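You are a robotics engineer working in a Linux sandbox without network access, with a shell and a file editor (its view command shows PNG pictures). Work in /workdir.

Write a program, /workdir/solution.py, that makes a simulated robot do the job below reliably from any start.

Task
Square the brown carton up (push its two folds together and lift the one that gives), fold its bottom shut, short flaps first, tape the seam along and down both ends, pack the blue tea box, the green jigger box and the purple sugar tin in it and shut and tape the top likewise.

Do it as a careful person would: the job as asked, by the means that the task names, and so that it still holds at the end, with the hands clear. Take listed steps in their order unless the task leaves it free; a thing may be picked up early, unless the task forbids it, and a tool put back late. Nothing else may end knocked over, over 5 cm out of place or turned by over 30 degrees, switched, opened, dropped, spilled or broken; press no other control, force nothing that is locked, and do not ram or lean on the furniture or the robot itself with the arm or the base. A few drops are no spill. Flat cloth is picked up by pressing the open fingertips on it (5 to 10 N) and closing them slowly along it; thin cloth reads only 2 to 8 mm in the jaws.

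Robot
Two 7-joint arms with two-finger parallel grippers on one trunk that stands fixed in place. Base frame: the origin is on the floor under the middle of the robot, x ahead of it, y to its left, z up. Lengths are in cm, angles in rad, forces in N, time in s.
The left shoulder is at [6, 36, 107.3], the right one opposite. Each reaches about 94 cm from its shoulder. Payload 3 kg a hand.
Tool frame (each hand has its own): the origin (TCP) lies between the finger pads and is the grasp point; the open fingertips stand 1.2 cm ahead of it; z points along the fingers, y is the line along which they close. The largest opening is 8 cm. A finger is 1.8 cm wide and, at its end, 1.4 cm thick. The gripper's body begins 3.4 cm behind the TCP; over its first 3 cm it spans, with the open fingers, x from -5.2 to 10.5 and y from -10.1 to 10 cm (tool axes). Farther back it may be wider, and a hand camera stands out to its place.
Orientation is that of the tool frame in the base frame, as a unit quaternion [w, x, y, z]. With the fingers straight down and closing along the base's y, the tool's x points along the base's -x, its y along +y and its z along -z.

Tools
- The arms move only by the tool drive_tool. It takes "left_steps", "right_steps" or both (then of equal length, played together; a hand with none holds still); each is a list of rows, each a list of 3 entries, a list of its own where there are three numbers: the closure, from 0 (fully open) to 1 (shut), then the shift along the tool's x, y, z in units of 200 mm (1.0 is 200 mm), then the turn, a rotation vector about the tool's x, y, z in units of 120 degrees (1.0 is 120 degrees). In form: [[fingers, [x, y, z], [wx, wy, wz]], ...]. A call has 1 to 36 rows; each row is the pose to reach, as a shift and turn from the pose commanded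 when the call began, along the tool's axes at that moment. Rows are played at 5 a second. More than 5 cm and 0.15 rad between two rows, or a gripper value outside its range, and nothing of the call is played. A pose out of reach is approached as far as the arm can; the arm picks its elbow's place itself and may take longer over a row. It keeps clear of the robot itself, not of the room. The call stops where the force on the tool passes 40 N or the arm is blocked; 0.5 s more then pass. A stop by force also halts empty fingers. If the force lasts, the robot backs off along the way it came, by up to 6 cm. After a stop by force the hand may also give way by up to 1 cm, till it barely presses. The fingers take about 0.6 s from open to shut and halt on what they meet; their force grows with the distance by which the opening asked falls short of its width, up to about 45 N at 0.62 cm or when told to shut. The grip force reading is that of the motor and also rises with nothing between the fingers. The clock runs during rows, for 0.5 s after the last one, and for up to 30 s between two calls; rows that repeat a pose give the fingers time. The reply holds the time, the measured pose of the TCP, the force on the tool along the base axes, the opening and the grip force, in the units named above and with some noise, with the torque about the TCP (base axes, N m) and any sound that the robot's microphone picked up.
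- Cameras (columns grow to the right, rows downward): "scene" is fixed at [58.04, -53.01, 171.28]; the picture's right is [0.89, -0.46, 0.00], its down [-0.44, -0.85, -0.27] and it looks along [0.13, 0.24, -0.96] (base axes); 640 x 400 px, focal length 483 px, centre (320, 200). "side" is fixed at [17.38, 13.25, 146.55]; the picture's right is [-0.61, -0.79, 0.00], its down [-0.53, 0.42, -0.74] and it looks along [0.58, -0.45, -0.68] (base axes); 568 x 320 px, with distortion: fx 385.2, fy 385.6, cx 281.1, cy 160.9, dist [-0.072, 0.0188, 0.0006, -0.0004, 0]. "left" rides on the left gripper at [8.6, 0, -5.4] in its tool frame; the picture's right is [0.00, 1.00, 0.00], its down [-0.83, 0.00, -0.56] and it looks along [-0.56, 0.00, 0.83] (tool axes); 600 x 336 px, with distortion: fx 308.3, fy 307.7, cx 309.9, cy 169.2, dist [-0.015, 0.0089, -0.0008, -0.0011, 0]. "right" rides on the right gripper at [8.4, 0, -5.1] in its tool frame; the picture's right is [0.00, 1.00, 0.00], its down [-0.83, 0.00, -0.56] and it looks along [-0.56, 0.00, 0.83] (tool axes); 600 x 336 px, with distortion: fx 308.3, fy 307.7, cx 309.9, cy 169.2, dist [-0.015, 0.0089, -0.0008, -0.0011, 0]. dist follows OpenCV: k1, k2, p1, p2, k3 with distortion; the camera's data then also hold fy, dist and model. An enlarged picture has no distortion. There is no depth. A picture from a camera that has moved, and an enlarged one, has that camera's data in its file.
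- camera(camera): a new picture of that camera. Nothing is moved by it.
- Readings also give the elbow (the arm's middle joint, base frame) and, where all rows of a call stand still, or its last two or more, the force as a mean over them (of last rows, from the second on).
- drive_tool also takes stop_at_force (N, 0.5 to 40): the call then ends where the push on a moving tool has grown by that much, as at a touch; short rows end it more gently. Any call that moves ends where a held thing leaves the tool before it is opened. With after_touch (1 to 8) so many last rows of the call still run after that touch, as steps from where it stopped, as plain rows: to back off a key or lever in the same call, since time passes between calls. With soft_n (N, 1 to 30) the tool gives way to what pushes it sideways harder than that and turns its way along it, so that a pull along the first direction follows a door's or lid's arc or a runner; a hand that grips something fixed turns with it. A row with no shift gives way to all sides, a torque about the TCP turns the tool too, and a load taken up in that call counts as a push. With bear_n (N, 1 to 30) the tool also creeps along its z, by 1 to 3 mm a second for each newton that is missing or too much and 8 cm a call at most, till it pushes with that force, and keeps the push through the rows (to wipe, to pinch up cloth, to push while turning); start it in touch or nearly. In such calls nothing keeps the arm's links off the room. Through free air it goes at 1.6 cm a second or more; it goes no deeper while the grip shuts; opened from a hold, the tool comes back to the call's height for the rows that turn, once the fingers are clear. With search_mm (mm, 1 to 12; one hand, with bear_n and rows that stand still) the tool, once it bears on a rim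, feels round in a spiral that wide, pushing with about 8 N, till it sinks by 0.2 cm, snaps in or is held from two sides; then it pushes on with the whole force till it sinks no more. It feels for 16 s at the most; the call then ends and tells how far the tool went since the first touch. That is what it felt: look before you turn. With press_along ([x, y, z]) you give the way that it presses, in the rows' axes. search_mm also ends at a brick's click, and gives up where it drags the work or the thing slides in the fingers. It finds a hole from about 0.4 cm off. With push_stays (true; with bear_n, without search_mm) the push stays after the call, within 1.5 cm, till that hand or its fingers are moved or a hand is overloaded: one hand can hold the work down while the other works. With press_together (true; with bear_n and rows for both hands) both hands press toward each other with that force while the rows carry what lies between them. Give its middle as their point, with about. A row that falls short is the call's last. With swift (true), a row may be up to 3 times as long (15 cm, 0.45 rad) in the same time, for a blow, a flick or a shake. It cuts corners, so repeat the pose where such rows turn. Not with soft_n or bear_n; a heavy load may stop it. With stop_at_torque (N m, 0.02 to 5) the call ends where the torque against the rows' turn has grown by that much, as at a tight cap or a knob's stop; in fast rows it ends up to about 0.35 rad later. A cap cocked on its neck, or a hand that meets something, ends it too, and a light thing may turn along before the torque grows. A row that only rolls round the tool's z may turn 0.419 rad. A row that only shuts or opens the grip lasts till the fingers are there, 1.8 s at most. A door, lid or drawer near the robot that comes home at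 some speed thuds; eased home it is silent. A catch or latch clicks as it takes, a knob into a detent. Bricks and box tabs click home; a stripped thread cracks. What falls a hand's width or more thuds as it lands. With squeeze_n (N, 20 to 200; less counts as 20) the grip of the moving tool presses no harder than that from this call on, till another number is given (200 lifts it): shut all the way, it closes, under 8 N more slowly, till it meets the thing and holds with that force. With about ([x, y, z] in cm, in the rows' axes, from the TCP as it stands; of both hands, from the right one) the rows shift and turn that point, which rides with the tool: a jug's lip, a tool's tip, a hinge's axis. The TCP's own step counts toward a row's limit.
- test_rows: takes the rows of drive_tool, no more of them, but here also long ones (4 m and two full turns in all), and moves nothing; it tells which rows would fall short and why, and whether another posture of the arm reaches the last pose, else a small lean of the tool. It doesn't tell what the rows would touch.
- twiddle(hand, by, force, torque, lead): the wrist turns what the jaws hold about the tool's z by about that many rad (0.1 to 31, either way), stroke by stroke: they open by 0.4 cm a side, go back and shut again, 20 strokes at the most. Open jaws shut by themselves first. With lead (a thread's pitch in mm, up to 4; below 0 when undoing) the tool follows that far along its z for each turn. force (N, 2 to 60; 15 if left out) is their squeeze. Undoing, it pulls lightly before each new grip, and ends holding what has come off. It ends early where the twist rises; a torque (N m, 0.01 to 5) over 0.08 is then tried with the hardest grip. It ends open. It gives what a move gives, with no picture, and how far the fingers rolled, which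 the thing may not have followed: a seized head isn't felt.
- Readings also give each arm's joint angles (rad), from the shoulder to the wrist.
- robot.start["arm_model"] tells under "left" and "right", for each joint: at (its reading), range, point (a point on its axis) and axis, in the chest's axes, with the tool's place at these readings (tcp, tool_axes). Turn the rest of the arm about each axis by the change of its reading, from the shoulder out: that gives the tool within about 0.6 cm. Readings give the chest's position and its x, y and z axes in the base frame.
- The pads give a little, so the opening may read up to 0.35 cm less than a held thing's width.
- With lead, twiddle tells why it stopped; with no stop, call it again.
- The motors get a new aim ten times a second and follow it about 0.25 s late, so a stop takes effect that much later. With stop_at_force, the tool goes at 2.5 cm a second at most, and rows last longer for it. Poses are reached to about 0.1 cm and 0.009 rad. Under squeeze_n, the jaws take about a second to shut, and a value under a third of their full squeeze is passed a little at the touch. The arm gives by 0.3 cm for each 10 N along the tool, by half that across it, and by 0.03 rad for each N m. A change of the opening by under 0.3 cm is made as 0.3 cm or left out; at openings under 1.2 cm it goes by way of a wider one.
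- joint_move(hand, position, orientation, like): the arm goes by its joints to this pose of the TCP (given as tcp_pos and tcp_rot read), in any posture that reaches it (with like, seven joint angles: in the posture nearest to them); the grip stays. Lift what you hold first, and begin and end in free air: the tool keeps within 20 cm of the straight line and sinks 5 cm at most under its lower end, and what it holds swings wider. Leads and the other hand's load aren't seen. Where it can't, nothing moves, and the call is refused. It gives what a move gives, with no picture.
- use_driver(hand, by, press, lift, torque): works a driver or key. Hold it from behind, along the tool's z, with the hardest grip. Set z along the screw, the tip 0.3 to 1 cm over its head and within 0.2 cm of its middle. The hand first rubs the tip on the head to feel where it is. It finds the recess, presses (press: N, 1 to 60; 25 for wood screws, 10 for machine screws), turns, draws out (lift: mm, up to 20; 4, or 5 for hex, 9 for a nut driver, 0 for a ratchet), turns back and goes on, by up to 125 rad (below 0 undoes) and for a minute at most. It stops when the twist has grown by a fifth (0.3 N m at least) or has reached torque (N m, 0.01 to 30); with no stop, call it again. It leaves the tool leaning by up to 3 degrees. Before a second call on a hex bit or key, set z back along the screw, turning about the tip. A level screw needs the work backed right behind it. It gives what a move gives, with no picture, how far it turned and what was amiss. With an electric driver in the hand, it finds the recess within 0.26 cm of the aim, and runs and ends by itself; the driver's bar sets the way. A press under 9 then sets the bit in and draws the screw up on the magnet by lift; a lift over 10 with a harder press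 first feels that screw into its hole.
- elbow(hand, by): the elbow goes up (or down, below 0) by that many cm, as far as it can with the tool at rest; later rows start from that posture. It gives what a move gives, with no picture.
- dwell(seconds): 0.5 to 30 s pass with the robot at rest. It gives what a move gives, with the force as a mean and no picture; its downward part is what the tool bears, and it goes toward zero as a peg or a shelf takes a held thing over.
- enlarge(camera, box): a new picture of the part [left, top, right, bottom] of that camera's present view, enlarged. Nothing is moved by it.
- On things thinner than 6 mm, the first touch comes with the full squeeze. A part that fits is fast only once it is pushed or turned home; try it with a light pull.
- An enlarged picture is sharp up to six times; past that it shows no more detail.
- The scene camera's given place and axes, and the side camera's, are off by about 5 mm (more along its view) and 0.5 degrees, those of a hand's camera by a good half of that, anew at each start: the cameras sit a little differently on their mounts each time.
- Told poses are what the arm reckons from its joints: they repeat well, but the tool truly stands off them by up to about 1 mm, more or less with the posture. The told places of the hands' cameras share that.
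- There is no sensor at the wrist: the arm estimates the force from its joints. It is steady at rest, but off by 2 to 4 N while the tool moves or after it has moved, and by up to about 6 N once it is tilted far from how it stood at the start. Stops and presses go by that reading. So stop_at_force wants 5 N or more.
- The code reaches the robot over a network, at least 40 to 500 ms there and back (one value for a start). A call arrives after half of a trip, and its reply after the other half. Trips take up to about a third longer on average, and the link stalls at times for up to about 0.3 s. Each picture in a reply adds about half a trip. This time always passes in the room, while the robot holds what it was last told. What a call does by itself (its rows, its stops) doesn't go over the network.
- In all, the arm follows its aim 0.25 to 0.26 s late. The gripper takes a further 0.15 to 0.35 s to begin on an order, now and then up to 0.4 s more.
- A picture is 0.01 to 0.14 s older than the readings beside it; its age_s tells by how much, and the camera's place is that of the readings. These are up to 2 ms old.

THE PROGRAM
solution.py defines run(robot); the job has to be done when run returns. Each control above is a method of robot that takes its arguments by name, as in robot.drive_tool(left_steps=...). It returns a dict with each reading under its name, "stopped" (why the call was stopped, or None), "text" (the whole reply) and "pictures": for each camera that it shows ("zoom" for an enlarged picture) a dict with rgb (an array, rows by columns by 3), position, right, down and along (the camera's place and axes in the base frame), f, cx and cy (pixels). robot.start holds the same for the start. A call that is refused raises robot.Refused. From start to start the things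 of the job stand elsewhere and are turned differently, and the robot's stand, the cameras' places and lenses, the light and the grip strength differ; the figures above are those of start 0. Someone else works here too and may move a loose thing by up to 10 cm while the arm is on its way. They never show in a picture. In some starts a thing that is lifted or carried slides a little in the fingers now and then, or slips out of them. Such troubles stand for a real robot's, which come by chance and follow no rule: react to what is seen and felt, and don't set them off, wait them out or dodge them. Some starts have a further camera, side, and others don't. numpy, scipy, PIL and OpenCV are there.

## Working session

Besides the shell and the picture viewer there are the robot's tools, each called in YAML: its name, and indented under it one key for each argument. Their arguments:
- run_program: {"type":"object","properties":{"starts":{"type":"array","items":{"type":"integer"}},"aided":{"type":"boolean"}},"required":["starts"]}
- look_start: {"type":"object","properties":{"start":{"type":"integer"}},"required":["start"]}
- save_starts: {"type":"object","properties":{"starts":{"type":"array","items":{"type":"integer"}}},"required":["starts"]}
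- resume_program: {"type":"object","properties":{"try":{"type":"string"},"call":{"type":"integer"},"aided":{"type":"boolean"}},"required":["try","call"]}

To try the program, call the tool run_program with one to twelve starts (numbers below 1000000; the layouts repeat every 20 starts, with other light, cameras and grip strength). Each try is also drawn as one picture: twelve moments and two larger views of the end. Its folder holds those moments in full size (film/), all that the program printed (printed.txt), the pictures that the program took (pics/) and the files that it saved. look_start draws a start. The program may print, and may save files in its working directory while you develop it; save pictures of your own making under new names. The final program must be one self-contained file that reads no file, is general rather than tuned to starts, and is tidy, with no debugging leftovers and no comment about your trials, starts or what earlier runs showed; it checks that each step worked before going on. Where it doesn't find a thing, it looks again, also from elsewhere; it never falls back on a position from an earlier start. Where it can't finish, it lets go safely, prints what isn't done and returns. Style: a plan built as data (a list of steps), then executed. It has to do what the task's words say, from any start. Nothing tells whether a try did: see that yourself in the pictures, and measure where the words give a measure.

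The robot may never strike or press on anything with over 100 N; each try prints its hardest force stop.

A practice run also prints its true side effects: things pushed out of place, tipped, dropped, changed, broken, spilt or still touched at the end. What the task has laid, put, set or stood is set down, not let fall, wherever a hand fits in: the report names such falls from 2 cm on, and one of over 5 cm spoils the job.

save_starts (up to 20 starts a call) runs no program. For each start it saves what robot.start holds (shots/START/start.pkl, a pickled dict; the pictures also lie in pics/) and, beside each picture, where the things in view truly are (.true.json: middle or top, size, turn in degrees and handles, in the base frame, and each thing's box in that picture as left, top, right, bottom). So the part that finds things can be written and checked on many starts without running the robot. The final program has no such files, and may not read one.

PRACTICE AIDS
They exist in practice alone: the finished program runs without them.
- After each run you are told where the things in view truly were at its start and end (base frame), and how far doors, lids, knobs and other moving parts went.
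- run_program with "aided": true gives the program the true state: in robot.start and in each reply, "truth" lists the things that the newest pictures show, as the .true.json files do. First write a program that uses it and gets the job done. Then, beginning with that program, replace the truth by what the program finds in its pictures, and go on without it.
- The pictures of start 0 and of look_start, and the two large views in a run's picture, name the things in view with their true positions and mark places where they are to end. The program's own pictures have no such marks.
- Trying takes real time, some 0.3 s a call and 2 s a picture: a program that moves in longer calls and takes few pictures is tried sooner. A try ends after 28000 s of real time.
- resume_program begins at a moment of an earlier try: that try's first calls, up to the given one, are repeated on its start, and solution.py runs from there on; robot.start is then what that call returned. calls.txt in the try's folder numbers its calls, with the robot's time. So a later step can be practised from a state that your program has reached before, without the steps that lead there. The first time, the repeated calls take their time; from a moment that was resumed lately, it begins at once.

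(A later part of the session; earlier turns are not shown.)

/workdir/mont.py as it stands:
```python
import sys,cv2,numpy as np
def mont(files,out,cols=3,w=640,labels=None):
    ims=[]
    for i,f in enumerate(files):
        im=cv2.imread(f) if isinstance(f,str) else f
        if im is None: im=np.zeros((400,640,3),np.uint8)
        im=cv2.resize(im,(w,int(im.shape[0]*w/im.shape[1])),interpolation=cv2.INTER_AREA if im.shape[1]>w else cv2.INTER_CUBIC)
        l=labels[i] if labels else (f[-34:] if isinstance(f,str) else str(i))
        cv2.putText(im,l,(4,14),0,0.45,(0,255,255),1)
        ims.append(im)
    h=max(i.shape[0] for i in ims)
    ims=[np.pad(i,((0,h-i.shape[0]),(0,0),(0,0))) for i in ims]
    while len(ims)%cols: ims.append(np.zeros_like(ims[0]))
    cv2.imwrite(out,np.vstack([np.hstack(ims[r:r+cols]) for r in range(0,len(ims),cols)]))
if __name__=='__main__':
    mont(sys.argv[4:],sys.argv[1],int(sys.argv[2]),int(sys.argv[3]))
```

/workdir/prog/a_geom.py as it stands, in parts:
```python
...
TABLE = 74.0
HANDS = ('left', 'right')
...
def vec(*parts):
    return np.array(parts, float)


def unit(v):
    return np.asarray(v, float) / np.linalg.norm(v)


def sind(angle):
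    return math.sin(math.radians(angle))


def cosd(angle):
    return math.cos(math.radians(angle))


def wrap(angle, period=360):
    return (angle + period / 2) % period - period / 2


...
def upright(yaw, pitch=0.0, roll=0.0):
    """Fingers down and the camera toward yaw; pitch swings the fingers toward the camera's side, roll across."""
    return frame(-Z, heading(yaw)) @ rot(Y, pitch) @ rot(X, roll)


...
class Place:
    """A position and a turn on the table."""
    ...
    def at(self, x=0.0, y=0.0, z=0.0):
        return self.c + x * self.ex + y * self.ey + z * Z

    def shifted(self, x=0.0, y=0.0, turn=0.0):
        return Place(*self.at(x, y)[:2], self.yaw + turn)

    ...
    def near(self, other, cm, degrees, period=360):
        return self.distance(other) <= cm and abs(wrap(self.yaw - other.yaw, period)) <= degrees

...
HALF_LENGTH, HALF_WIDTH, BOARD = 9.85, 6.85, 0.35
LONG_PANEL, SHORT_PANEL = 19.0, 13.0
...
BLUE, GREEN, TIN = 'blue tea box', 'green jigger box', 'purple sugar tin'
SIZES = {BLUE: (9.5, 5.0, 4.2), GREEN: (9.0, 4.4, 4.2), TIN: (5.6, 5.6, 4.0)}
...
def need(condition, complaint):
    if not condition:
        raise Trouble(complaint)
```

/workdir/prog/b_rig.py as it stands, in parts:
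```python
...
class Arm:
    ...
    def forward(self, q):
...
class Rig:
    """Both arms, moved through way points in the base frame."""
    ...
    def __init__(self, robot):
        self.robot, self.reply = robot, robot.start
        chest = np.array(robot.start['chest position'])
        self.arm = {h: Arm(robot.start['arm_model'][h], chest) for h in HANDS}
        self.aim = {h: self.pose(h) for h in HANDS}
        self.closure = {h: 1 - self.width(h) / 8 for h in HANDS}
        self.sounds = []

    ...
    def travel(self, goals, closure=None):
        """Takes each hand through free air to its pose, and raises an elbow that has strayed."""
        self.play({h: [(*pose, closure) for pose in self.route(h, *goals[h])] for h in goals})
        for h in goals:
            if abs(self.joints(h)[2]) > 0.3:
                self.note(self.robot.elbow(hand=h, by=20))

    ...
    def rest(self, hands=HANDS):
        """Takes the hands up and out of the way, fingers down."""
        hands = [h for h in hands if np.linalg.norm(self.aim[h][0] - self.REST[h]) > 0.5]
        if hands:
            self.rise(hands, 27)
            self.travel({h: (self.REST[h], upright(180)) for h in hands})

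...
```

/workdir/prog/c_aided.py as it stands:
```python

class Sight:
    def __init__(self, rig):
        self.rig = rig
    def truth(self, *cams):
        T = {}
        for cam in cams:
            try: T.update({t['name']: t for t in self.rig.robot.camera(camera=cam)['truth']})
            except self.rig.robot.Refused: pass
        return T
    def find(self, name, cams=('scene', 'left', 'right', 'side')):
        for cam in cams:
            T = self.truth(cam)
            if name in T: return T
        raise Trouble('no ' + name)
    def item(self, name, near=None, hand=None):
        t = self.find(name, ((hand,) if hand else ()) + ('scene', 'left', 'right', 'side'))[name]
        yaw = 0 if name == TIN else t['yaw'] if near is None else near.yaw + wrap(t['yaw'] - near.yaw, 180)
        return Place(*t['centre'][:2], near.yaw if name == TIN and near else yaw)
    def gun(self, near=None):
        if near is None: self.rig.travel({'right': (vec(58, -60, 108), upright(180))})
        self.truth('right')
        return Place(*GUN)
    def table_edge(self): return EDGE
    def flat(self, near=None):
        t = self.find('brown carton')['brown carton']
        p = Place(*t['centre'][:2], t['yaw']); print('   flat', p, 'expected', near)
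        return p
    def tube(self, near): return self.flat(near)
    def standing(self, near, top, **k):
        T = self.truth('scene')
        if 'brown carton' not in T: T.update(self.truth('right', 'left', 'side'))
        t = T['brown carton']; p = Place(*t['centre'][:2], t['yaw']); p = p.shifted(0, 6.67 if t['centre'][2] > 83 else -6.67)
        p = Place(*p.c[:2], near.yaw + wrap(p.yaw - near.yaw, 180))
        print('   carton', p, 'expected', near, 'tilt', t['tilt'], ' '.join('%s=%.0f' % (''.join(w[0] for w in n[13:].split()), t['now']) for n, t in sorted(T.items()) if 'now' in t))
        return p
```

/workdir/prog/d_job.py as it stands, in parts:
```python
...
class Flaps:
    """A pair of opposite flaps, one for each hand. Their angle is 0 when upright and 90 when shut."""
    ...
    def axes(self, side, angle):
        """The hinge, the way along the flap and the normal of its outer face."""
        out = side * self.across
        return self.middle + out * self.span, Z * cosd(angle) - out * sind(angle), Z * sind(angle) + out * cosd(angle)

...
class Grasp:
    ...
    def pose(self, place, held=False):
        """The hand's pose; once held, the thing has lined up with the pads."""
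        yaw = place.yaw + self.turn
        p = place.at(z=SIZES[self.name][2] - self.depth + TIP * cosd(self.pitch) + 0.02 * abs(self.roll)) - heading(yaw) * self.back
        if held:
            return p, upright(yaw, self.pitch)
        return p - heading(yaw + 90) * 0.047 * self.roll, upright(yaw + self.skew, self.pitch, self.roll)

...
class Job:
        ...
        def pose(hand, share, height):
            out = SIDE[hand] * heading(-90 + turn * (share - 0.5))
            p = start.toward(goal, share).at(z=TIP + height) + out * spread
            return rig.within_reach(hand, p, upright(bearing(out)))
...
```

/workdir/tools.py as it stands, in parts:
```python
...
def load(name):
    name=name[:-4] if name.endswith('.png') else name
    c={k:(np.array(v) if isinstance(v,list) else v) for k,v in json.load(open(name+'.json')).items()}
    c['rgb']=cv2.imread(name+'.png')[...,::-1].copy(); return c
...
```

View /workdir/v/m.png

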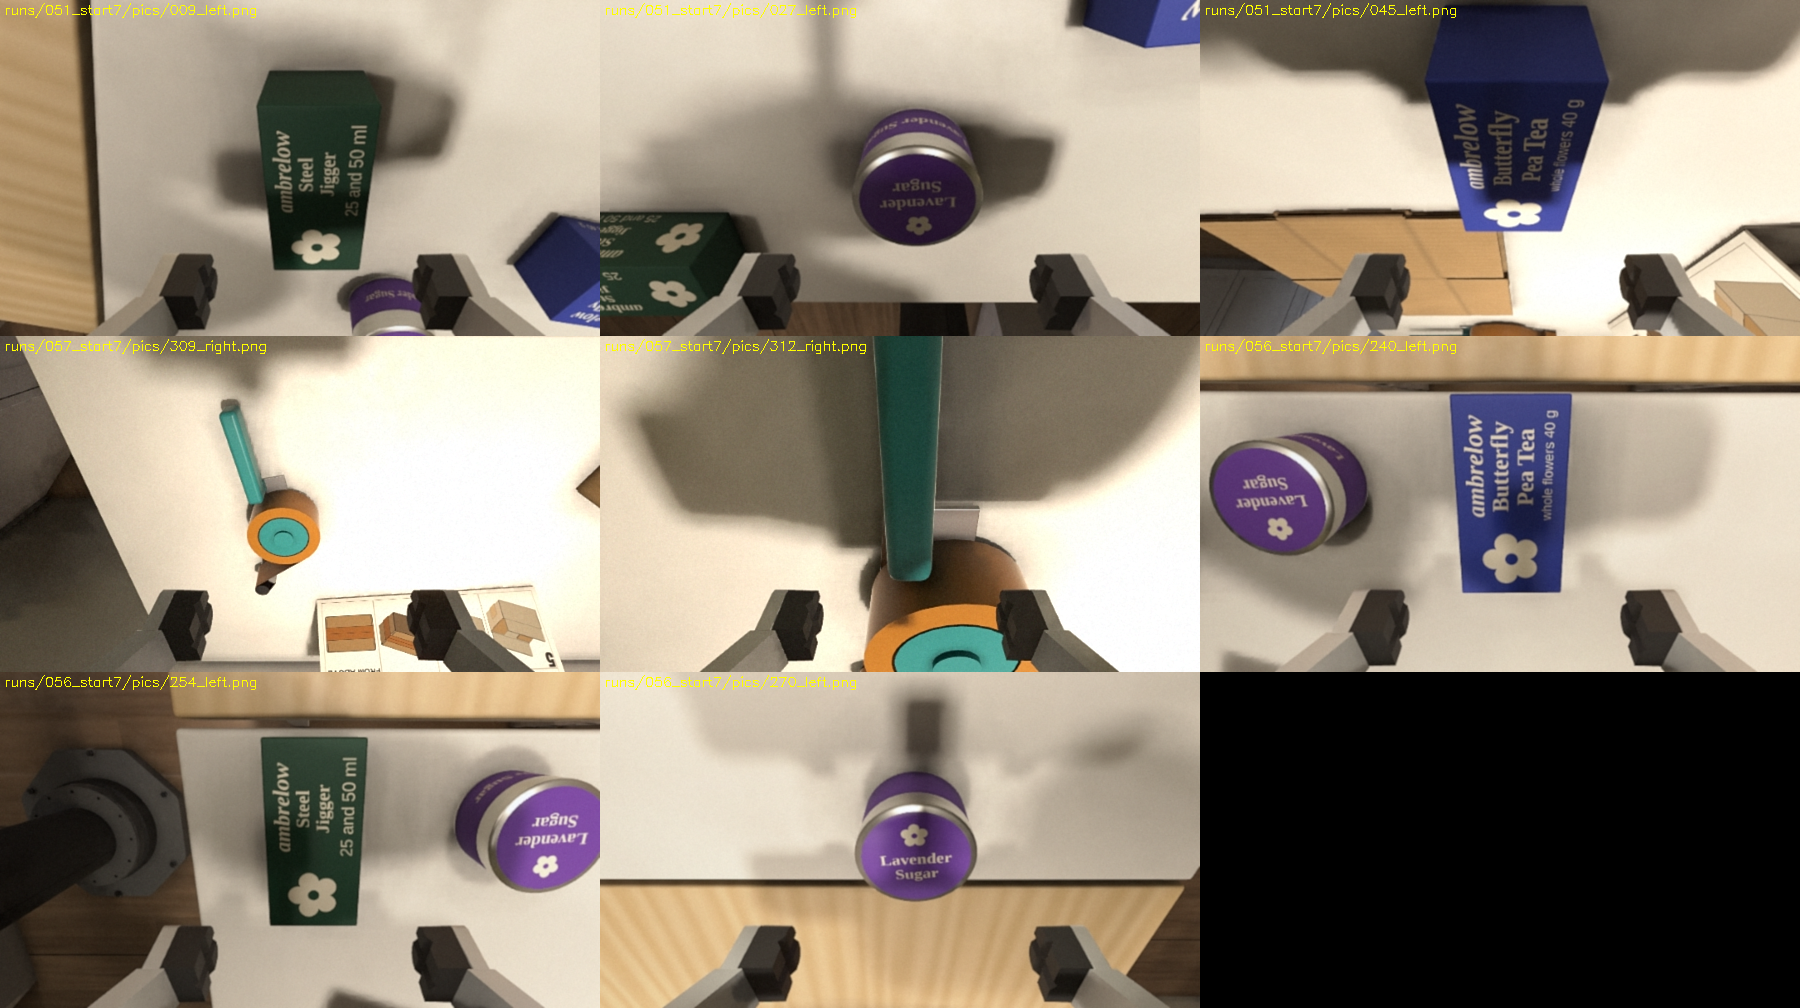

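```bash
cd /workdir; cat > prog/c_sight.py <<'EOF'


# ---------------------------------------------------------------- shapes, each a list of convex solids

def block(place, xs, ys, zs):
    return np.array([place.at(*corner) for corner in itertools.product(xs, ys, zs)])


def drum(place, x, y, radius, zs):
    return np.array([place.at(x + radius * cosd(a), y + radius * sind(a), z) for a in range(0, 360, 20) for z in zs])


def item_shape(name, place):
    length, width, height = SIZES[name]
    if name == TIN:
        return [drum(place, 0, 0, width / 2 - 0.15, (0, height))]
    return [block(place, (-length / 2, length / 2), (-width / 2, width / 2), (0, height))]


def gun_shape(place):
    """The teal parts: the handle and the face of the roll's hub."""
    return [block(place, (-15.3, -2.3), (-2.8, -0.7), (1.2, 4.6)), drum(place, 3.55, 1.05, 3.7, (5.8,))]


def lying_shape(place, opened):
    """The carton on a long wall, its other walls opened by this angle."""
    x, z = SHORT_PANEL * cosd(opened), SHORT_PANEL * sind(opened)
    ends = LONG_PANEL / 2 + 0.25
    return [np.array([place.at(side * ends + up * x, y, 0.1 + up * (z + 0.4))
                      for side in (-1, 1) for up in (0, 1) for y in (-11.6, 11.6)])]


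def standing_shape(place, top, short, long):
    """The carton on end, its upper flaps at these angles."""
    solids = [block(place, (-HALF_LENGTH, HALF_LENGTH), (-HALF_WIDTH, HALF_WIDTH), (0, top - 0.4))]
    for pair, angle, half in (('short', short, HALF_WIDTH - 0.7), ('long', long, HALF_LENGTH - 0.6)):
        flaps = Flaps(place, top, pair)
        for side in (-1, 1):
            hinge, along, _ = flaps.axes(side, angle)
            solids.append(np.array([hinge + along * r + np.cross(flaps.across, Z) * s
                                    for r in (0, flaps.length) for s in (-half, half)]))
    return solids


def robot_shape(rig, camera):
    """Generous hulls of what may stand between this camera and the table."""
    ball = np.array([unit(d) for d in itertools.product((-1, 0, 1), repeat=3) if any(d)])
    solids = []
    for hand in HANDS:
        p, R = rig.pose(hand)
        half = rig.width(hand) / 2
        parts = [[(x, side * (half + out), z) for x in (-1.3, 1.3) for out, z in ((-0.3, 1.5), (1.8, 1.5), (-0.3, -1.2), (1, -3.4), (4.5, -3.4))]
                 for side in (-1, 1)]
        if hand != camera:
            parts += [list(itertools.product((-4.5, 4.5), (-11.5, 11.5), (-11.5, -2.8))),
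                      list(itertools.product((-7.5, 11.5), (-3.2, 3.2), (-10, -2.8)))]
            joints = rig.arm[hand].forward(rig.joints(hand))[2]
            chain = [(joints[1], 10), (joints[3], 11), (joints[5], 12), (p - R[:, 2] * 24, 7.5), (p - R[:, 2] * 14, 7)]
            solids += [np.vstack([a + ball * ra, b + ball * rb]) for (a, ra), (b, rb) in zip(chain, chain[1:])]
        solids += [p + np.array(part) @ R.T for part in parts]
    return solids


# ---------------------------------------------------------------- seeing

# Colours as directions from white in the plane of log(red / green) and log(blue / green):
# from and to which angle, and how far from white.
BROWN, TEAL, ORANGE = 'brown', 'teal', 'orange'
HUES = {BLUE: (84, 135, 0.22, 9), TIN: (42, 82, 0.25, 9), GREEN: (172, 240, 0.13, 9), TEAL: (160, 195, 0.22, 9),
        BROWN: (285, 320, 0.2, 0.62), ORANGE: (278, 312, 0.62, 9)}


class Picture:
    """One picture, freed of lens distortion and colour cast, with the part that the robot hides."""

    def __init__(self, data, covers, white):
        self.position = np.array(data['position'], float)
        self.axes = np.array([data['right'], data['down'], data['along']], float)
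        self.focal, self.centre = vec(data['f'], data.get('fy', data['f'])), vec(data['cx'], data['cy']) - 0.5
        rgb = np.asarray(data['rgb'], np.float32)
        if data.get('dist') is not None:
            lens = np.array([[self.focal[0], 0, self.centre[0]], [0, self.focal[1], self.centre[1]], [0, 0, 1]])
            rgb = cv2.undistort(rgb, lens, np.asarray(data['dist'], float))
        self.size = rgb.shape[:2]
        self.free = ~self.draw(covers)
        rgb = cv2.GaussianBlur(rgb, (0, 0), 1.0)
        logs = np.log(rgb + 6)
        self.light, tint = logs[..., 1], logs[..., ::2] - logs[..., 1:2]
        pale = self.free & (np.abs(tint - white).max(axis=2) < 0.2) & (rgb.max(axis=2) < 248)
        pale &= self.on_table() & (self.light > np.percentile(self.light, 90) - 0.6)
        self.white = np.median(tint[pale], axis=0) if pale.mean() > 0.03 else white
        self.bright = np.percentile(self.light, 90)
        tint = (tint - self.white) * (rgb.min(axis=2, keepdims=True) < 235)
        self.hue, self.chroma = np.degrees(np.arctan2(tint[..., 1], tint[..., 0])) % 360, np.linalg.norm(tint, axis=2)

    def project(self, points):
        seen = (points - self.position) @ self.axes.T
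        return seen[..., :2] / np.maximum(seen[..., 2:], 1e-3) * self.focal + self.centre

    def draw(self, solids):
        """Which pixels these solids cover."""
        mask = np.zeros(self.size, np.uint8)
        for points in solids:
            depth = (points - self.position) @ self.axes[2] - 1.0
            ahead = depth > 0
            if not ahead.all():
                share = depth[ahead, None] / (depth[ahead, None] - depth[~ahead])
                cuts = points[ahead, None] + share[..., None] * (points[~ahead] - points[ahead, None])
                points = np.vstack([points[ahead], cuts.reshape(-1, 3)])
            if len(points) > 2:
                cv2.fillConvexPoly(mask, cv2.convexHull(np.round(self.project(points) * 16).astype(np.int32)), 1, shift=4)
        return mask.view(bool)

    def on_table(self):
        return self.draw([block(Place(0, 0, 0), (50, 97), (-80, 20), (0,))])

    def colour(self, name):
        first, last, low, high = HUES[name]
        return self.free & (self.hue > first) & (self.hue < last) & (self.chroma > low) & (self.chroma < high)

    def sample(self, image, points):
        """The image's values at a grid of points; 0 outside the picture."""
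        where = np.clip(self.project(points), -9, 9999).astype(np.float32)
        return cv2.remap(image.astype(np.float32), where, None, cv2.INTER_LINEAR)


def ground(xs, ys, height):
    return np.stack(np.meshgrid(xs, ys, [TABLE + height], indexing='ij'), axis=-1)[:, :, 0]


class Evidence:
    """For each pixel of some pictures, whether it speaks for a thing (1), against it (-1) or says nothing (0)."""

    def __init__(self, pictures, votes):
        self.pictures = pictures
        self.votes = [cv2.GaussianBlur(votes(picture).astype(np.float32), (0, 0), 1.0) for picture in pictures]

    def score(self, solids):
        return sum(float(votes[picture.draw(solids)].sum()) for picture, votes in zip(self.pictures, self.votes))

    def agreement(self, solids):
        """How well the shape fits, from -1 to 1, and the most of it that any one picture tells about."""
        masks = [picture.draw(solids) for picture in self.pictures]
        told = [np.abs(votes[mask]).sum() for mask, votes in zip(masks, self.votes)]
        whole = [sum(cv2.contourArea(cv2.convexHull(picture.project(s).astype(np.float32))) for s in solids[:2])
                 for picture in self.pictures]
        return self.score(solids) / max(1, sum(told)), max(a / max(1, b) for a, b in zip(told, whole))

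    def fit(self, shape, starts, step=1.0, turn=4.0):
        """The place near the best of the starts at which the shape fits best."""
        best, place = max(((self.score(shape(start)), start) for start in starts), key=lambda pair: pair[0])
        while step > 0.04:
            moves = [(step, 0, 0), (-step, 0, 0), (0, step, 0), (0, -step, 0)]
            moves += [(0, y * step / 2, s * turn) for s in (-1, 1) for y in (0, -1, 1)] if turn else []
            score, moved = max(((self.score(shape(p)), p) for p in (place.shifted(*move) for move in moves)), key=lambda pair: pair[0])
            if score > best:
                best, place = score, moved
            else:
                step, turn = step / 2, turn / 2
        return place

    def patch(self, inner, outer, height):
        """The spot on the table with most of the colour within the inner radius and least out to the outer one."""
        xs, ys = np.arange(44, 100, 0.5), np.arange(-85, 42, 0.5)
        seen = np.max([picture.sample(votes > 0.3, ground(xs, ys, height)) for picture, votes in zip(self.pictures, self.votes)], axis=0)
        radius = np.hypot(*np.mgrid[-2 * outer:2 * outer + 1, -2 * outer:2 * outer + 1]) / 2
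        weights = np.where(radius < inner, 1 - 0.3 * radius / inner, -1.0 * (radius <= outer))
        fits = cv2.filter2D(seen, -1, weights, borderType=cv2.BORDER_CONSTANT)
        i, j = np.unravel_index(fits.argmax(), fits.shape)
        return xs[i], ys[j]
EOF
cat > st.py <<'EOF'
"""offline tests of the perception"""
import sys, pickle, time, lay, types
G={}
for n in ('a_geom','b_rig','c_sight','d_job'): exec(compile(open('/workdir/prog/%s.py'%n).read(),n,'exec'),G)
globals().update({k:v for k,v in G.items() if not k.startswith('__')})
from mont import mont
class Still:
    class Refused(Exception): pass
    def __init__(s,k): s.start=pickle.load(open('/workdir/shots/%d/start.pkl'%k,'rb'))
    def camera(s,camera):
        if camera not in s.start['pictures']: raise s.Refused()
        return dict(s.start,pictures={camera:s.start['pictures'][camera]})
COL={BLUE:(255,0,0),TIN:(200,0,200),GREEN:(0,200,0),TEAL:(255,255,0),BROWN:(0,90,160),ORANGE:(0,200,255)}
def paint(P,rgb):
    im=cv2.cvtColor(cv2.cvtColor(rgb,cv2.COLOR_RGB2GRAY),cv2.COLOR_GRAY2BGR)
    for n,c in COL.items(): im[P.colour(n)]=c
    im[~P.free]=(rgb[...,::-1][~P.free]*np.array([.6,.6,1])).astype(np.uint8)
    return im
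if __name__=='__main__':
    ims=[];L=[]
    for a in sys.argv[1:]:
        k,cam=a.split(':'); r=Still(int(k)); rig=Rig(r); d=r.start['pictures'][cam]
        P=Picture(d,robot_shape(rig,cam),np.zeros(2)); ims.append(paint(P,d['rgb'])); L.append(a+str(np.round(P.white,2)))
    mont(ims,'v/m.png',4,480,L)
EOF
python3 st.py {0,2,7,11,13,15,22,27,26,31,33,38}:scene 0:side 7:side 22:side 7:left 0:right 26:left 13:left 31:right
```

```text
(no output)
```

View /workdir/v/m.png

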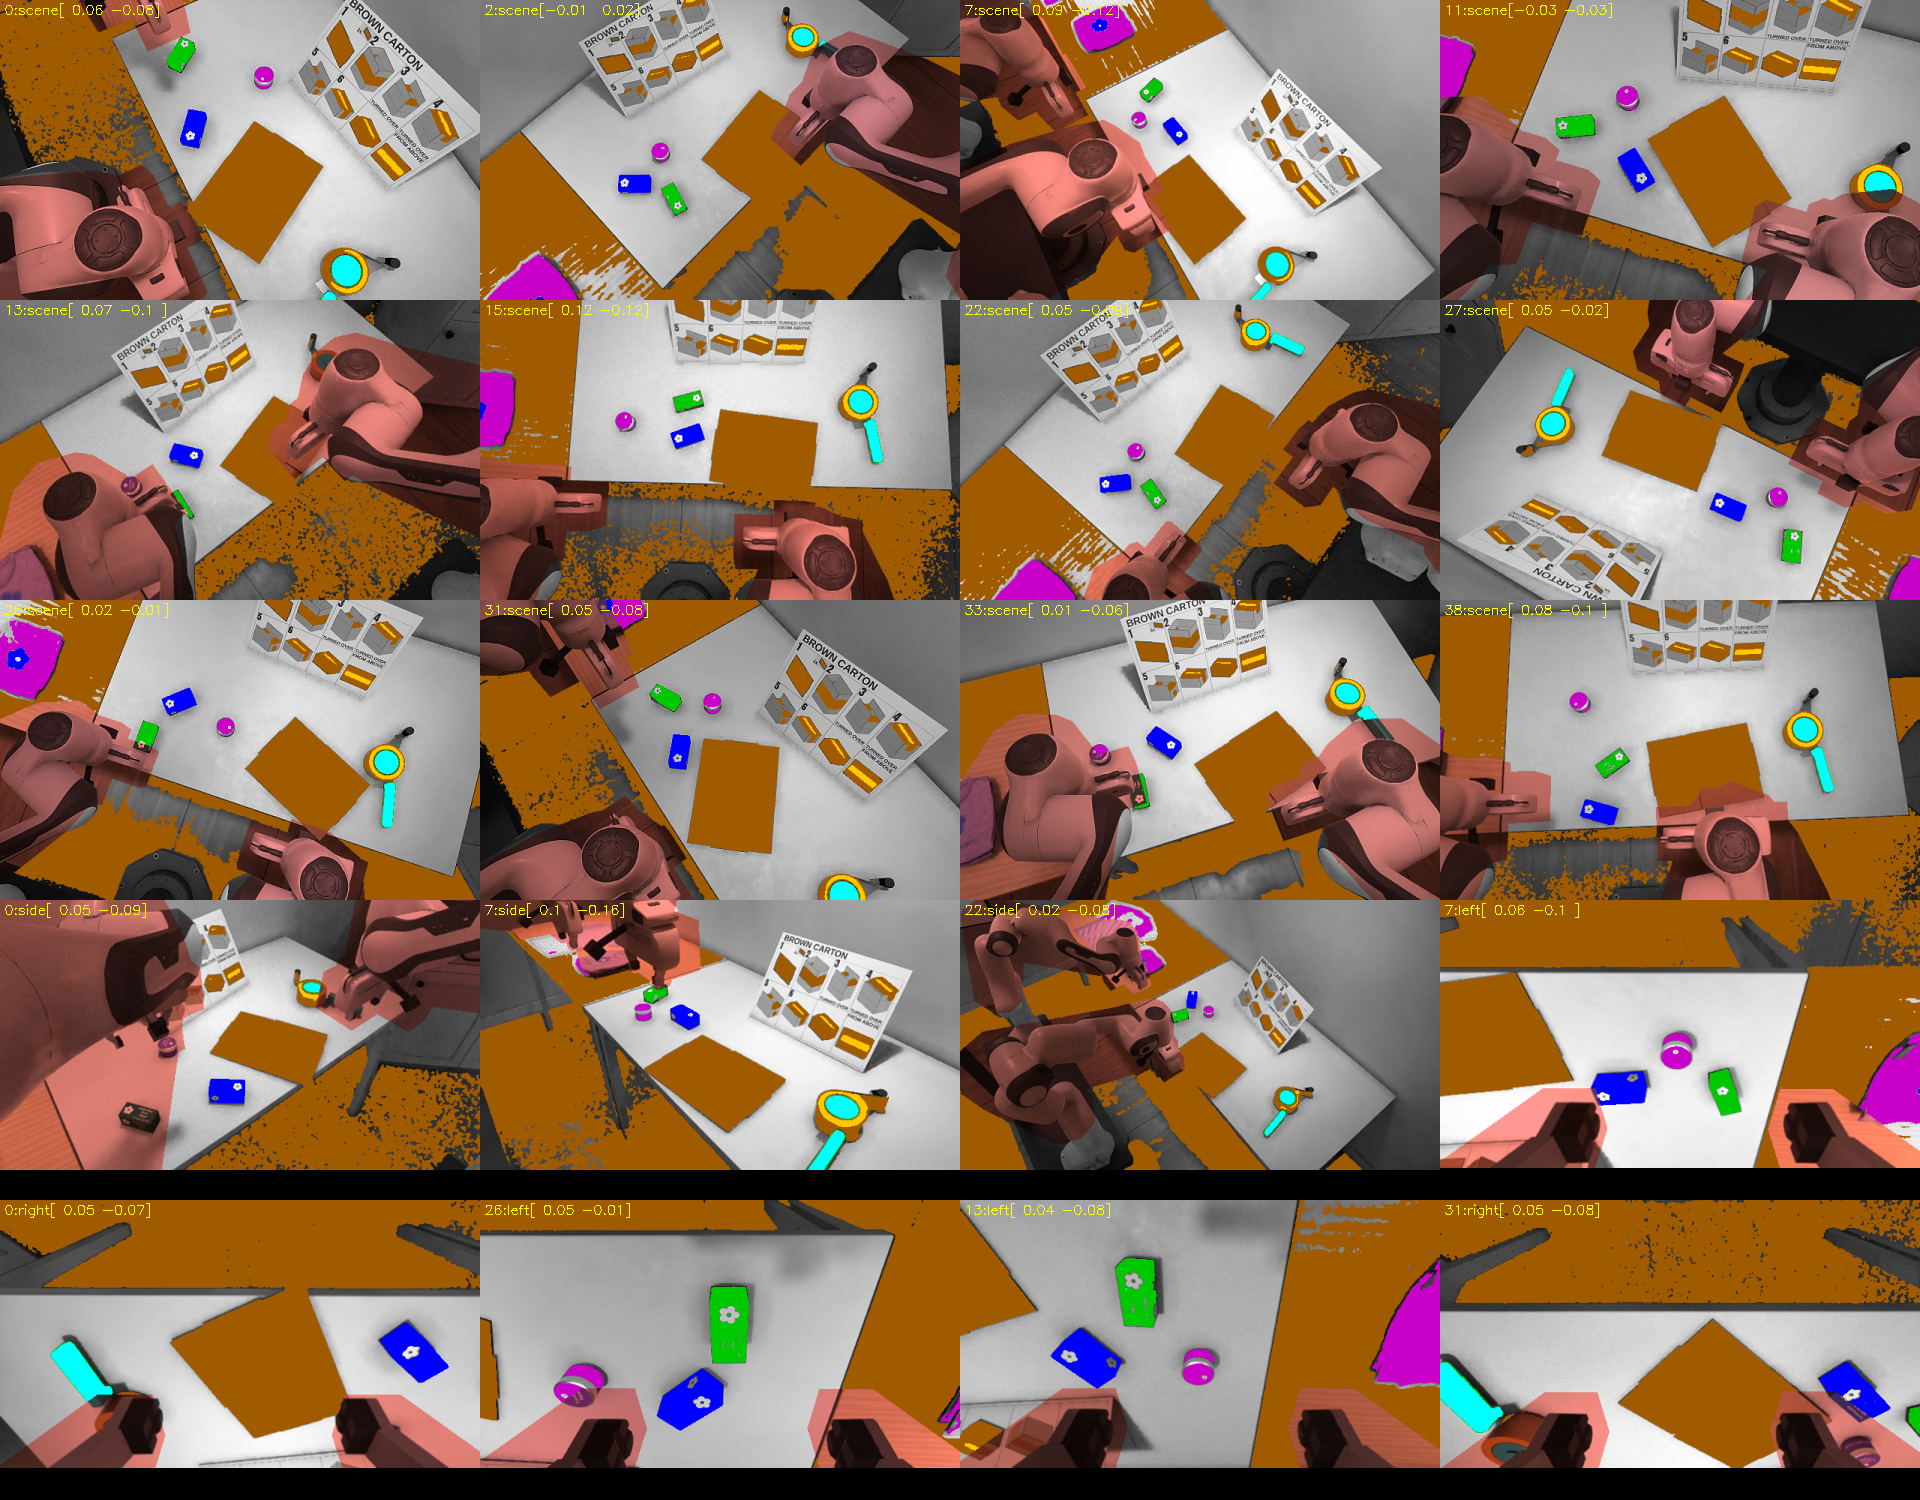

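```bash
cd /workdir; python3 - <<'EOF'
s=open('prog/c_sight.py').read()
def rep(a,b,n=1):
    global s
    assert s.count(a)==n,(a,s.count(a))
    s=s.replace(a,b)
rep("GREEN: (172, 240, 0.13, 9), TEAL: (160, 195, 0.22, 9)","GREEN: (189, 245, 0.13, 9), TEAL: (155, 191, 0.22, 9)")
rep("width / 2 - 0.15","width / 2 - 0.2")
rep('''    def on_table(self):
        return self.draw([block(Place(0, 0, 0), (50, 97), (-80, 20), (0,))])
''','''    def on_table(self, edge=50):
        return self.draw([block(Place(0, 0, 0), (edge + 0.7, 93), (-80, 19), (0,))])

    def grey(self):
        """The white table, in light or shade, and the wall."""
        return self.free & (self.chroma < 0.14) & (self.light > self.bright - 1.4)
''')
rep("xs, ys = np.arange(44, 100, 0.5), np.arange(-85, 42, 0.5)","xs, ys = np.arange(44, 100, 0.5), np.arange(-85, 46, 0.5)")
rep("        i, j = np.unravel_index(fits.argmax(), fits.shape)\n","        i, j = np.unravel_index((fits - 1e6 * (ys > 36)).argmax(), fits.shape)\n")
s+='''

class Sight:
    """Finds the things. A finder takes pictures and gives a place, or None if they don't show the thing well enough."""

    LOOKOUTS = (('left', vec(56, 8, 106)), ('right', vec(58, -30, 106)), ('right', vec(58, -60, 108)),
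                ('left', vec(70, 5, 108)), ('left', vec(60, 25, 106)), ('right', vec(72, -35, 108)))

    def __init__(self, rig):
        self.rig = rig
        self.white = {camera: np.zeros(2) for camera in ('scene', 'side', *HANDS)}
        self.edge = 50.0

    def look(self, *cameras):
        pictures = []
        for camera in [c for c in cameras or self.white if c in self.white]:
            try:
                data = self.rig.robot.camera(camera=camera)['pictures'][camera]
            except self.rig.robot.Refused:
                del self.white[camera]
                continue
            pictures.append(Picture(data, robot_shape(self.rig, camera), self.white[camera]))
            self.white[camera] = pictures[-1].white
        return pictures

    def search(self, finder, what, pictures=None):
        """Looks with all cameras, then with the hands at rest, then from other places."""
        found = finder(pictures or self.look())
        for hand, p in ((None, None), *self.LOOKOUTS):
            if found is not None:
                return found
            self.rig.rest([h for h in HANDS if h != hand])
            if hand:
                self.rig.rise([hand], 27)
                self.rig.travel({hand: (p, upright(180))})
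            found = finder(self.look())
        need(found is not None, 'the %s is not to be seen' % what)
        return found

    def table_edge(self, pictures):
        """The x at which the white table begins."""
        xs, ys = np.arange(44, 70, 0.25), np.arange(-70, 18.0)
        points = ground(xs, ys, 0)
        free = sum(picture.sample(picture.free, points).sum(axis=1) for picture in pictures)
        white = sum(picture.sample(picture.grey() & (picture.light > picture.bright - 0.7), points).sum(axis=1) for picture in pictures)
        share = white / np.maximum(free, 1)
        rise = [share[i:i + 8].mean() - share[i - 8:i].mean() for i in range(8, len(xs) - 8)]
        return float(xs[8 + np.argmax(rise)]) if max(rise) > 0.25 else None

    def item(self, name, pictures, seen=0.35):
        evidence = Evidence(pictures, lambda picture: picture.colour(name) * 1.5 - picture.free * 0.5)
        x, y = evidence.patch(*((3.5, 7) if name == TIN else (5.5, 8)), 3)
        starts = [Place(x + dx, y + dy, yaw) for yaw in range(0, 1 if name == TIN else 180, 15) for dx in (-1, 0, 1) for dy in (-1, 0, 1)]
        place = evidence.fit(lambda p: item_shape(name, p), starts, turn=0 if name == TIN else 8)
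        fits, told = evidence.agreement(item_shape(name, place))
        DEBUG.append((name, fits, told))
        return place if fits > 0.4 and told > seen else None

    def gun(self, pictures, near=None):
        evidence = Evidence(pictures, lambda picture: picture.colour(TEAL) * 2.0 - picture.free)
        x, y = evidence.patch(4, 6, 5.8)
        starts = [Place(x, y, yaw).shifted(-3.55, -1.05) for yaw in range(0, 360, 6)]
        place = evidence.fit(gun_shape, starts + ([near] if near else []))
        parts = [evidence.agreement([solid]) for solid in gun_shape(place)]
        DEBUG.append(('gun', parts))
        return place if all(fits > 0.5 and told > 0.2 for fits, told in parts) else None

    def board(self, pictures, colours):
        def votes(picture):
            return np.any([picture.colour(c) for c in colours], axis=0) * picture.on_table(self.edge) * 1.0 - picture.grey()
        return Evidence(pictures, votes)

    def flat(self, pictures, near=None):
        """The flat carton. The slits between its upper flaps tell at which end the fold gives."""
        evidence = self.board(pictures, [BROWN])
        x, y = evidence.patch(14, 14, 0.5)
        starts = [Place(x + dx, y + dy, yaw) for yaw in range(-180, 0, 15) for dx in (-3, 0, 3) for dy in (-3, 0, 3)]
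        starts += [near.shifted(SHORT_PANEL / 2)] if near else []
        middle = evidence.fit(lambda p: lying_shape(p.shifted(-SHORT_PANEL / 2), 2), starts, step=2)
        fits, told = evidence.agreement(lying_shape(middle.shifted(-SHORT_PANEL / 2), 2))
        slits = self.slit(pictures, middle) - self.slit(pictures, middle.shifted(turn=180))
        DEBUG.append(('flat', fits, told, slits))
        if abs(slits) < 0.1 and near:
            slits = near.ex @ middle.ex
        if fits < 0.9 or told < 0.3 or abs(slits) < 0.1:
            return None
        return middle.shifted(turn=0 if slits > 0 else 180).shifted(-SHORT_PANEL / 2)

    def slit(self, pictures, middle):
        """How dark the slits are where they would be."""
        x, depths = (SHORT_PANEL - LONG_PANEL) / 2, [0.0]
        for picture, side in itertools.product(pictures, (-1, 1)):
            points = np.array([[middle.at(x + dx, side * y, 0.9) for y in np.arange(6, 10.5, 0.3)] for dx in np.arange(-2.4, 2.5, 0.15)])
            if picture.sample(picture.free, points).min() > 0.9:
                profile = np.median(picture.sample(picture.light, points), axis=1)
                depths.append(max(min(profile[i - 6], profile[i + 6]) - profile[i] for i in range(8, 25)))
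        return max(depths)

    def carton(self, pictures, shape, near):
        """The opened carton, which should have this shape."""
        evidence = self.board(pictures, [BROWN, ORANGE])
        place = evidence.fit(shape, [near])
        if evidence.agreement(shape(place))[0] < 0.97 or not place.near(near, 1.5, 6):
            starts = [near.shifted(x, y, turn) for x in range(-9, 10, 3) for y in range(-9, 10, 3) for turn in (-24, 0, 24)]
            place = evidence.fit(shape, starts + [place], step=2, turn=8)
        fits, told = evidence.agreement(shape(place))
        DEBUG.append(('carton', fits, told))
        return place if fits > 0.9 and told > 0.15 else None


DEBUG = []
'''
open('prog/c_sight.py','w').write(s)
EOF
cat > st1.py <<'EOF'
from st import *
ks=[int(a) for a in sys.argv[1:] if a.isdigit()]; cams=[a for a in sys.argv[1:] if not a.isdigit()]
for k in ks:
    r=Still(k); S=Sight(Rig(r)); T={}
    for j in (k%20,k%20+20): T.update(lay.truth(j))
    t=time.time(); P=S.look(*cams); e=S.table_edge(P); S.edge=e or 50; out='%2d e=%s'%(k,e)
    def err(p,n,per):
        d=DEBUG.pop()[1:]; info=' '.join('%.2f'%v for v in np.ravel(d))
        if p is None: return ' | %s NONE (%s)'%(n[0],info)
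        if n not in T: return ' | %s %.1f,%.1f,%.0f (%s)'%(n[0],*p.c[:2],p.yaw,info)
        return ' | %s %.1f %+.0f (%s)'%(n[0],np.linalg.norm(p.c[:2]-T[n]['centre'][:2]),wrap(p.yaw-T[n]['yaw'],per),info)
    for n in SIZES: out+=err(S.item(n,P),n,180 if n!=TIN else 1e-3)
    out+=err(S.flat(P),'brown carton',360)+err(S.gun(P),'teal tape gun',360)
    print(out,'%.1fs'%(time.time()-t))
EOF
python3 st1.py $(seq 0 19) > v/a.txt & python3 st1.py $(seq 20 39) scene > v/b.txt; wait; cat v/a.txt v/b.txt
```

```text
 0 e=52.75 | b 0.3 +2 (0.85 0.87) | g 0.4 -0 (0.88 0.81) | p 0.3 -0 (0.79 0.76) | b 0.2 +0 (0.93 0.95 0.61) | t 75.1,-69.8,5 (0.67 0.79 0.77 0.93) 0.7s
 1 e=52.5 | b 0.1 -1 (0.85 0.89) | g 0.3 +2 (0.70 0.78) | p 0.2 +0 (0.74 0.82) | b 0.3 -1 (0.90 0.98 1.06) | t NONE (0.60 0.95 0.48 0.96) 0.6s
 2 e=57.0 | b 0.4 -1 (0.79 0.86) | g 0.6 -2 (0.77 0.81) | p 0.5 -0 (0.55 0.66) | b 0.6 +1 (0.93 0.90 0.44) | t 79.9,-69.4,12 (0.79 0.89 0.56 0.98) 0.6s
 3 e=51.75 | b 0.1 +0 (0.88 0.87) | g 0.4 +2 (0.83 0.81) | p 0.1 -0 (0.71 0.77) | b 0.2 -1 (0.93 0.98 1.35) | t NONE (0.63 0.93 0.46 0.95) 0.6s
 4 e=52.75 | b 0.2 +3 (0.89 0.86) | g 0.4 +1 (0.85 0.81) | p NONE (0.00 0.00) | b 0.1 +0 (0.94 0.98 1.23) | t 0.2 +2 (0.76 0.93 0.77 0.92) 0.6s
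 5 e=52.75 | b 0.4 -0 (0.86 0.86) | g 0.4 +3 (0.75 0.78) | p NONE (-1.00 0.53) | b 0.3 -0 (0.93 0.99 1.62) | t 0.1 -0 (0.55 0.96 0.53 0.97) 0.6s
 6 e=57.5 | b 0.2 -2 (0.85 0.86) | g 0.2 +0 (0.85 0.86) | p 0.1 -0 (0.70 0.74) | b 0.1 -1 (0.93 0.95 0.53) | t 80.1,-59.5,10 (0.68 0.87 0.54 0.89) 0.6s
 7 e=52.25 | b 0.3 +1 (0.87 0.83) | g 0.1 -2 (0.84 0.82) | p 0.1 +0 (0.67 0.76) | b 0.2 +1 (0.91 0.98 0.71) | t 74.6,-64.4,12 (0.71 0.89 0.64 0.96) 0.6s
 8 e=52.5 | b 0.4 -1 (0.86 0.81) | g 0.4 +2 (0.83 0.81) | p 0.4 -0 (0.70 0.79) | b 0.4 -1 (0.95 0.95 1.08) | t 0.5 -2 (0.73 0.90 0.70 0.94) 0.6s
 9 e=52.5 | b 0.1 -1 (0.85 0.85) | g 0.2 +0 (0.80 0.84) | p 0.1 +0 (0.69 0.78) | b 0.4 +0 (0.93 0.98 1.07) | t 75.3,-70.7,8 (0.61 0.95 0.58 0.94) 0.6s
10 e=52.75 | b 0.3 +0 (0.87 0.87) | g 0.3 +0 (0.84 0.84) | p 0.3 +0 (0.74 0.77) | b 0.3 -0 (0.95 0.98 0.99) | t 0.4 -1 (0.63 0.93 0.60 0.96) 0.6s
11 e=53.0 | b 0.1 -1 (0.89 0.88) | g 0.5 -1 (0.81 0.84) | p 0.3 +0 (0.74 0.77) | b 0.3 -0 (0.96 0.97 -1.39) | t 0.3 +0 (0.74 0.92 0.84 0.89) 0.6s
12 e=52.5 | b 0.6 -3 (0.85 0.87) | g 0.2 -2 (0.82 0.87) | p 0.9 -0 (0.73 0.75) | b 0.5 +0 (0.93 0.99 0.62) | t 0.6 +3 (0.71 0.74 0.57 0.98) 0.6s
13 e=57.75 | b 0.0 +0 (0.85 0.86) | g 0.1 -1 (0.80 0.80) | p 0.1 +0 (0.70 0.76) | b 0.3 +1 (0.91 0.95 0.37) | t NONE (0.87 0.39 0.48 0.82) 0.6s
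14 e=52.75 | b 0.3 -0 (0.88 0.90) | g 0.3 -1 (0.87 0.88) | p 0.2 +0 (0.66 0.79) | b 0.2 -0 (0.94 0.99 0.60) | t 75.0,-70.4,13 (0.80 0.96 0.67 0.92) 0.6s
15 e=62.5 | b 0.2 +3 (0.70 0.80) | g 0.1 -5 (0.60 0.70) | p NONE (-1.00 0.55) | b 0.4 -0 (0.94 0.89 0.44) | t 85.2,-59.9,10 (0.63 0.87 0.55 0.96) 0.6s
16 e=57.25 | b 0.4 +0 (0.88 0.85) | g 0.6 -0 (0.84 0.83) | p 0.6 +0 (0.74 0.79) | b 0.3 -0 (0.93 0.98 0.58) | t 79.5,-60.4,10 (0.73 0.92 0.82 0.89) 0.6s
17 e=52.75 | b 0.1 +1 (0.88 0.88) | g 0.3 -0 (0.86 0.87) | p 0.4 +0 (0.70 0.79) | b 0.2 -0 (0.94 0.97 0.89) | t 0.6 +2 (0.81 0.92 0.67 0.94) 0.5s
18 e=52.25 | b 0.3 +1 (0.88 0.87) | g 0.1 +2 (0.77 0.84) | p 0.1 +0 (0.61 0.75) | b 0.3 +0 (0.93 0.97 0.89) | t NONE (0.72 0.94 0.38 0.96) 0.6s
19 e=52.25 | b 0.2 +1 (0.84 0.86) | g 0.3 +3 (0.81 0.85) | p NONE (-1.00 0.54) | b 0.3 -0 (0.93 0.96 0.69) | t 1.0 -1 (0.67 0.89 0.71 0.95) 0.5s
20 e=52.5 | b 0.7 +0 (0.89 0.78) | g 1.3 -8 (0.80 0.53) | p 0.7 -0 (0.81 0.68) | b 0.4 +0 (0.94 0.93 0.35) | t 74.9,-70.5,13 (0.81 0.21 0.77 0.89) 0.2s
21 e=52.5 | b 0.5 +0 (0.88 0.79) | g 0.4 -4 (0.78 0.68) | p 0.3 +0 (0.92 0.79) | b 0.4 -0 (0.92 0.96 0.24) | t 74.8,-65.3,10 (0.66 0.84 0.73 0.88) 0.2s
22 e=58.5 | b 1.3 +0 (0.91 0.80) | g 1.3 -0 (0.78 0.68) | p 1.5 -0 (0.73 0.71) | b 0.9 -0 (0.94 0.89 0.37) | t 80.8,-70.7,10 (0.74 0.84 0.69 0.85) 0.2s
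23 e=51.75 | b 1.0 +0 (0.92 0.84) | g 1.0 -1 (0.90 0.74) | p 0.5 -0 (0.86 0.72) | b 1.3 +0 (0.96 0.81 0.24) | t NONE (0.84 0.13 0.70 0.84) 0.2s
24 e=53.0 | b 0.4 +1 (0.92 0.86) | g 0.4 -1 (0.83 0.76) | p 0.2 +0 (0.85 0.75) | b 0.4 +1 (0.94 0.97 0.27) | t 0.5 +1 (0.81 0.80 0.79 0.90) 0.2s
25 e=53.5 | b 1.1 +0 (0.88 0.82) | g 1.2 +1 (0.81 0.76) | p 1.2 -0 (0.81 0.74) | b 1.3 +0 (0.98 0.84 0.42) | t NONE (0.00 0.00 0.80 0.89) 0.2s
26 e=59.0 | b 1.5 +0 (0.92 0.83) | g 0.9 -2 (0.95 0.63) | p 1.8 -0 (0.88 0.76) | b 1.4 -0 (0.97 0.95 0.31) | t 81.6,-60.3,10 (0.73 0.88 0.89 0.88) 0.2s
27 e=52.5 | b 1.0 +1 (0.90 0.81) | g 1.0 +4 (0.77 0.72) | p 1.4 +0 (0.82 0.77) | b 0.7 +2 (0.93 0.96 0.24) | t 75.1,-64.1,10 (0.51 0.86 0.75 0.88) 0.2s
28 e=52.25 | b 0.6 -1 (0.92 0.83) | g 0.7 +0 (0.77 0.73) | p 0.4 -0 (0.79 0.74) | b 0.6 -0 (0.93 0.96 0.28) | t 0.4 +0 (0.76 0.87 0.81 0.90) 0.2s
29 e=53.25 | b 0.7 +2 (0.90 0.79) | g 0.7 -4 (0.77 0.67) | p 1.2 +0 (0.82 0.73) | b 0.7 -1 (0.90 0.96 0.33) | t 75.2,-69.8,8 (0.67 0.82 0.62 0.88) 0.2s
30 e=52.75 | b 1.4 -2 (0.91 0.83) | g 1.4 +0 (0.88 0.79) | p 1.4 +0 (0.84 0.72) | b 1.0 +1 (0.97 0.77 0.42) | t 1.1 +0 (0.80 0.74 0.84 0.91) 0.2s
31 e=53.75 | b 1.0 -0 (0.93 0.83) | g 1.2 -8 (0.88 0.79) | p 1.3 +0 (0.85 0.73) | b 1.3 +0 (0.98 0.98 -0.44) | t NONE (0.00 0.00 0.96 0.55) 0.2s
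32 e=52.5 | b 0.5 -0 (0.89 0.81) | g 0.4 +2 (0.81 0.74) | p 0.6 -0 (0.80 0.74) | b 0.3 +0 (0.93 0.97 0.34) | t 0.5 +2 (0.84 0.38 0.80 0.89) 0.2s
33 e=57.25 | b 0.7 -2 (0.89 0.80) | g NONE (0.93 0.19) | p NONE (1.00 0.28) | b 0.9 +0 (0.95 0.82 0.42) | t 78.7,-59.8,9 (0.91 0.25 0.73 0.87) 0.2s
34 e=53.0 | b 0.4 +1 (0.89 0.81) | g 0.5 +0 (0.79 0.75) | p 1.0 +0 (0.75 0.76) | b 0.3 +0 (0.94 0.68 0.22) | t 75.7,-69.4,10 (0.74 0.89 0.78 0.90) 0.2s
35 e=62.5 | b 0.7 +0 (0.89 0.78) | g 0.8 +3 (0.71 0.69) | p 0.9 +0 (0.74 0.69) | b 1.1 -1 (0.94 0.88 0.23) | t 84.5,-60.5,10 (0.69 0.84 0.72 0.88) 0.2s
36 e=58.0 | b 0.5 -1 (0.88 0.81) | g 0.5 +1 (0.80 0.73) | p 0.6 +0 (0.73 0.69) | b 0.9 +0 (0.92 0.97 0.27) | t 80.0,-59.2,10 (0.75 0.74 0.78 0.91) 0.2s
37 e=52.5 | b 0.6 +0 (0.89 0.82) | g 0.7 -0 (0.82 0.75) | p 0.6 +0 (0.79 0.72) | b 0.4 -1 (0.94 0.97 0.39) | t NONE (0.00 0.00 0.97 0.36) 0.2s
38 e=51.25 | b 1.5 -0 (0.90 0.82) | g 1.5 +0 (0.71 0.64) | p 1.4 +0 (0.78 0.72) | b 1.9 +0 (0.93 0.79 0.25) | t 73.5,-59.1,10 (0.62 0.87 0.77 0.88) 0.2s
39 e=53.25 | b 0.7 -2 (0.93 0.82) | g 0.9 -4 (0.85 0.74) | p 1.0 +0 (0.85 0.77) | b 1.1 +0 (0.93 0.94 0.33) | t 1.2 +0 (0.63 0.83 0.74 0.88) 0.2s
```

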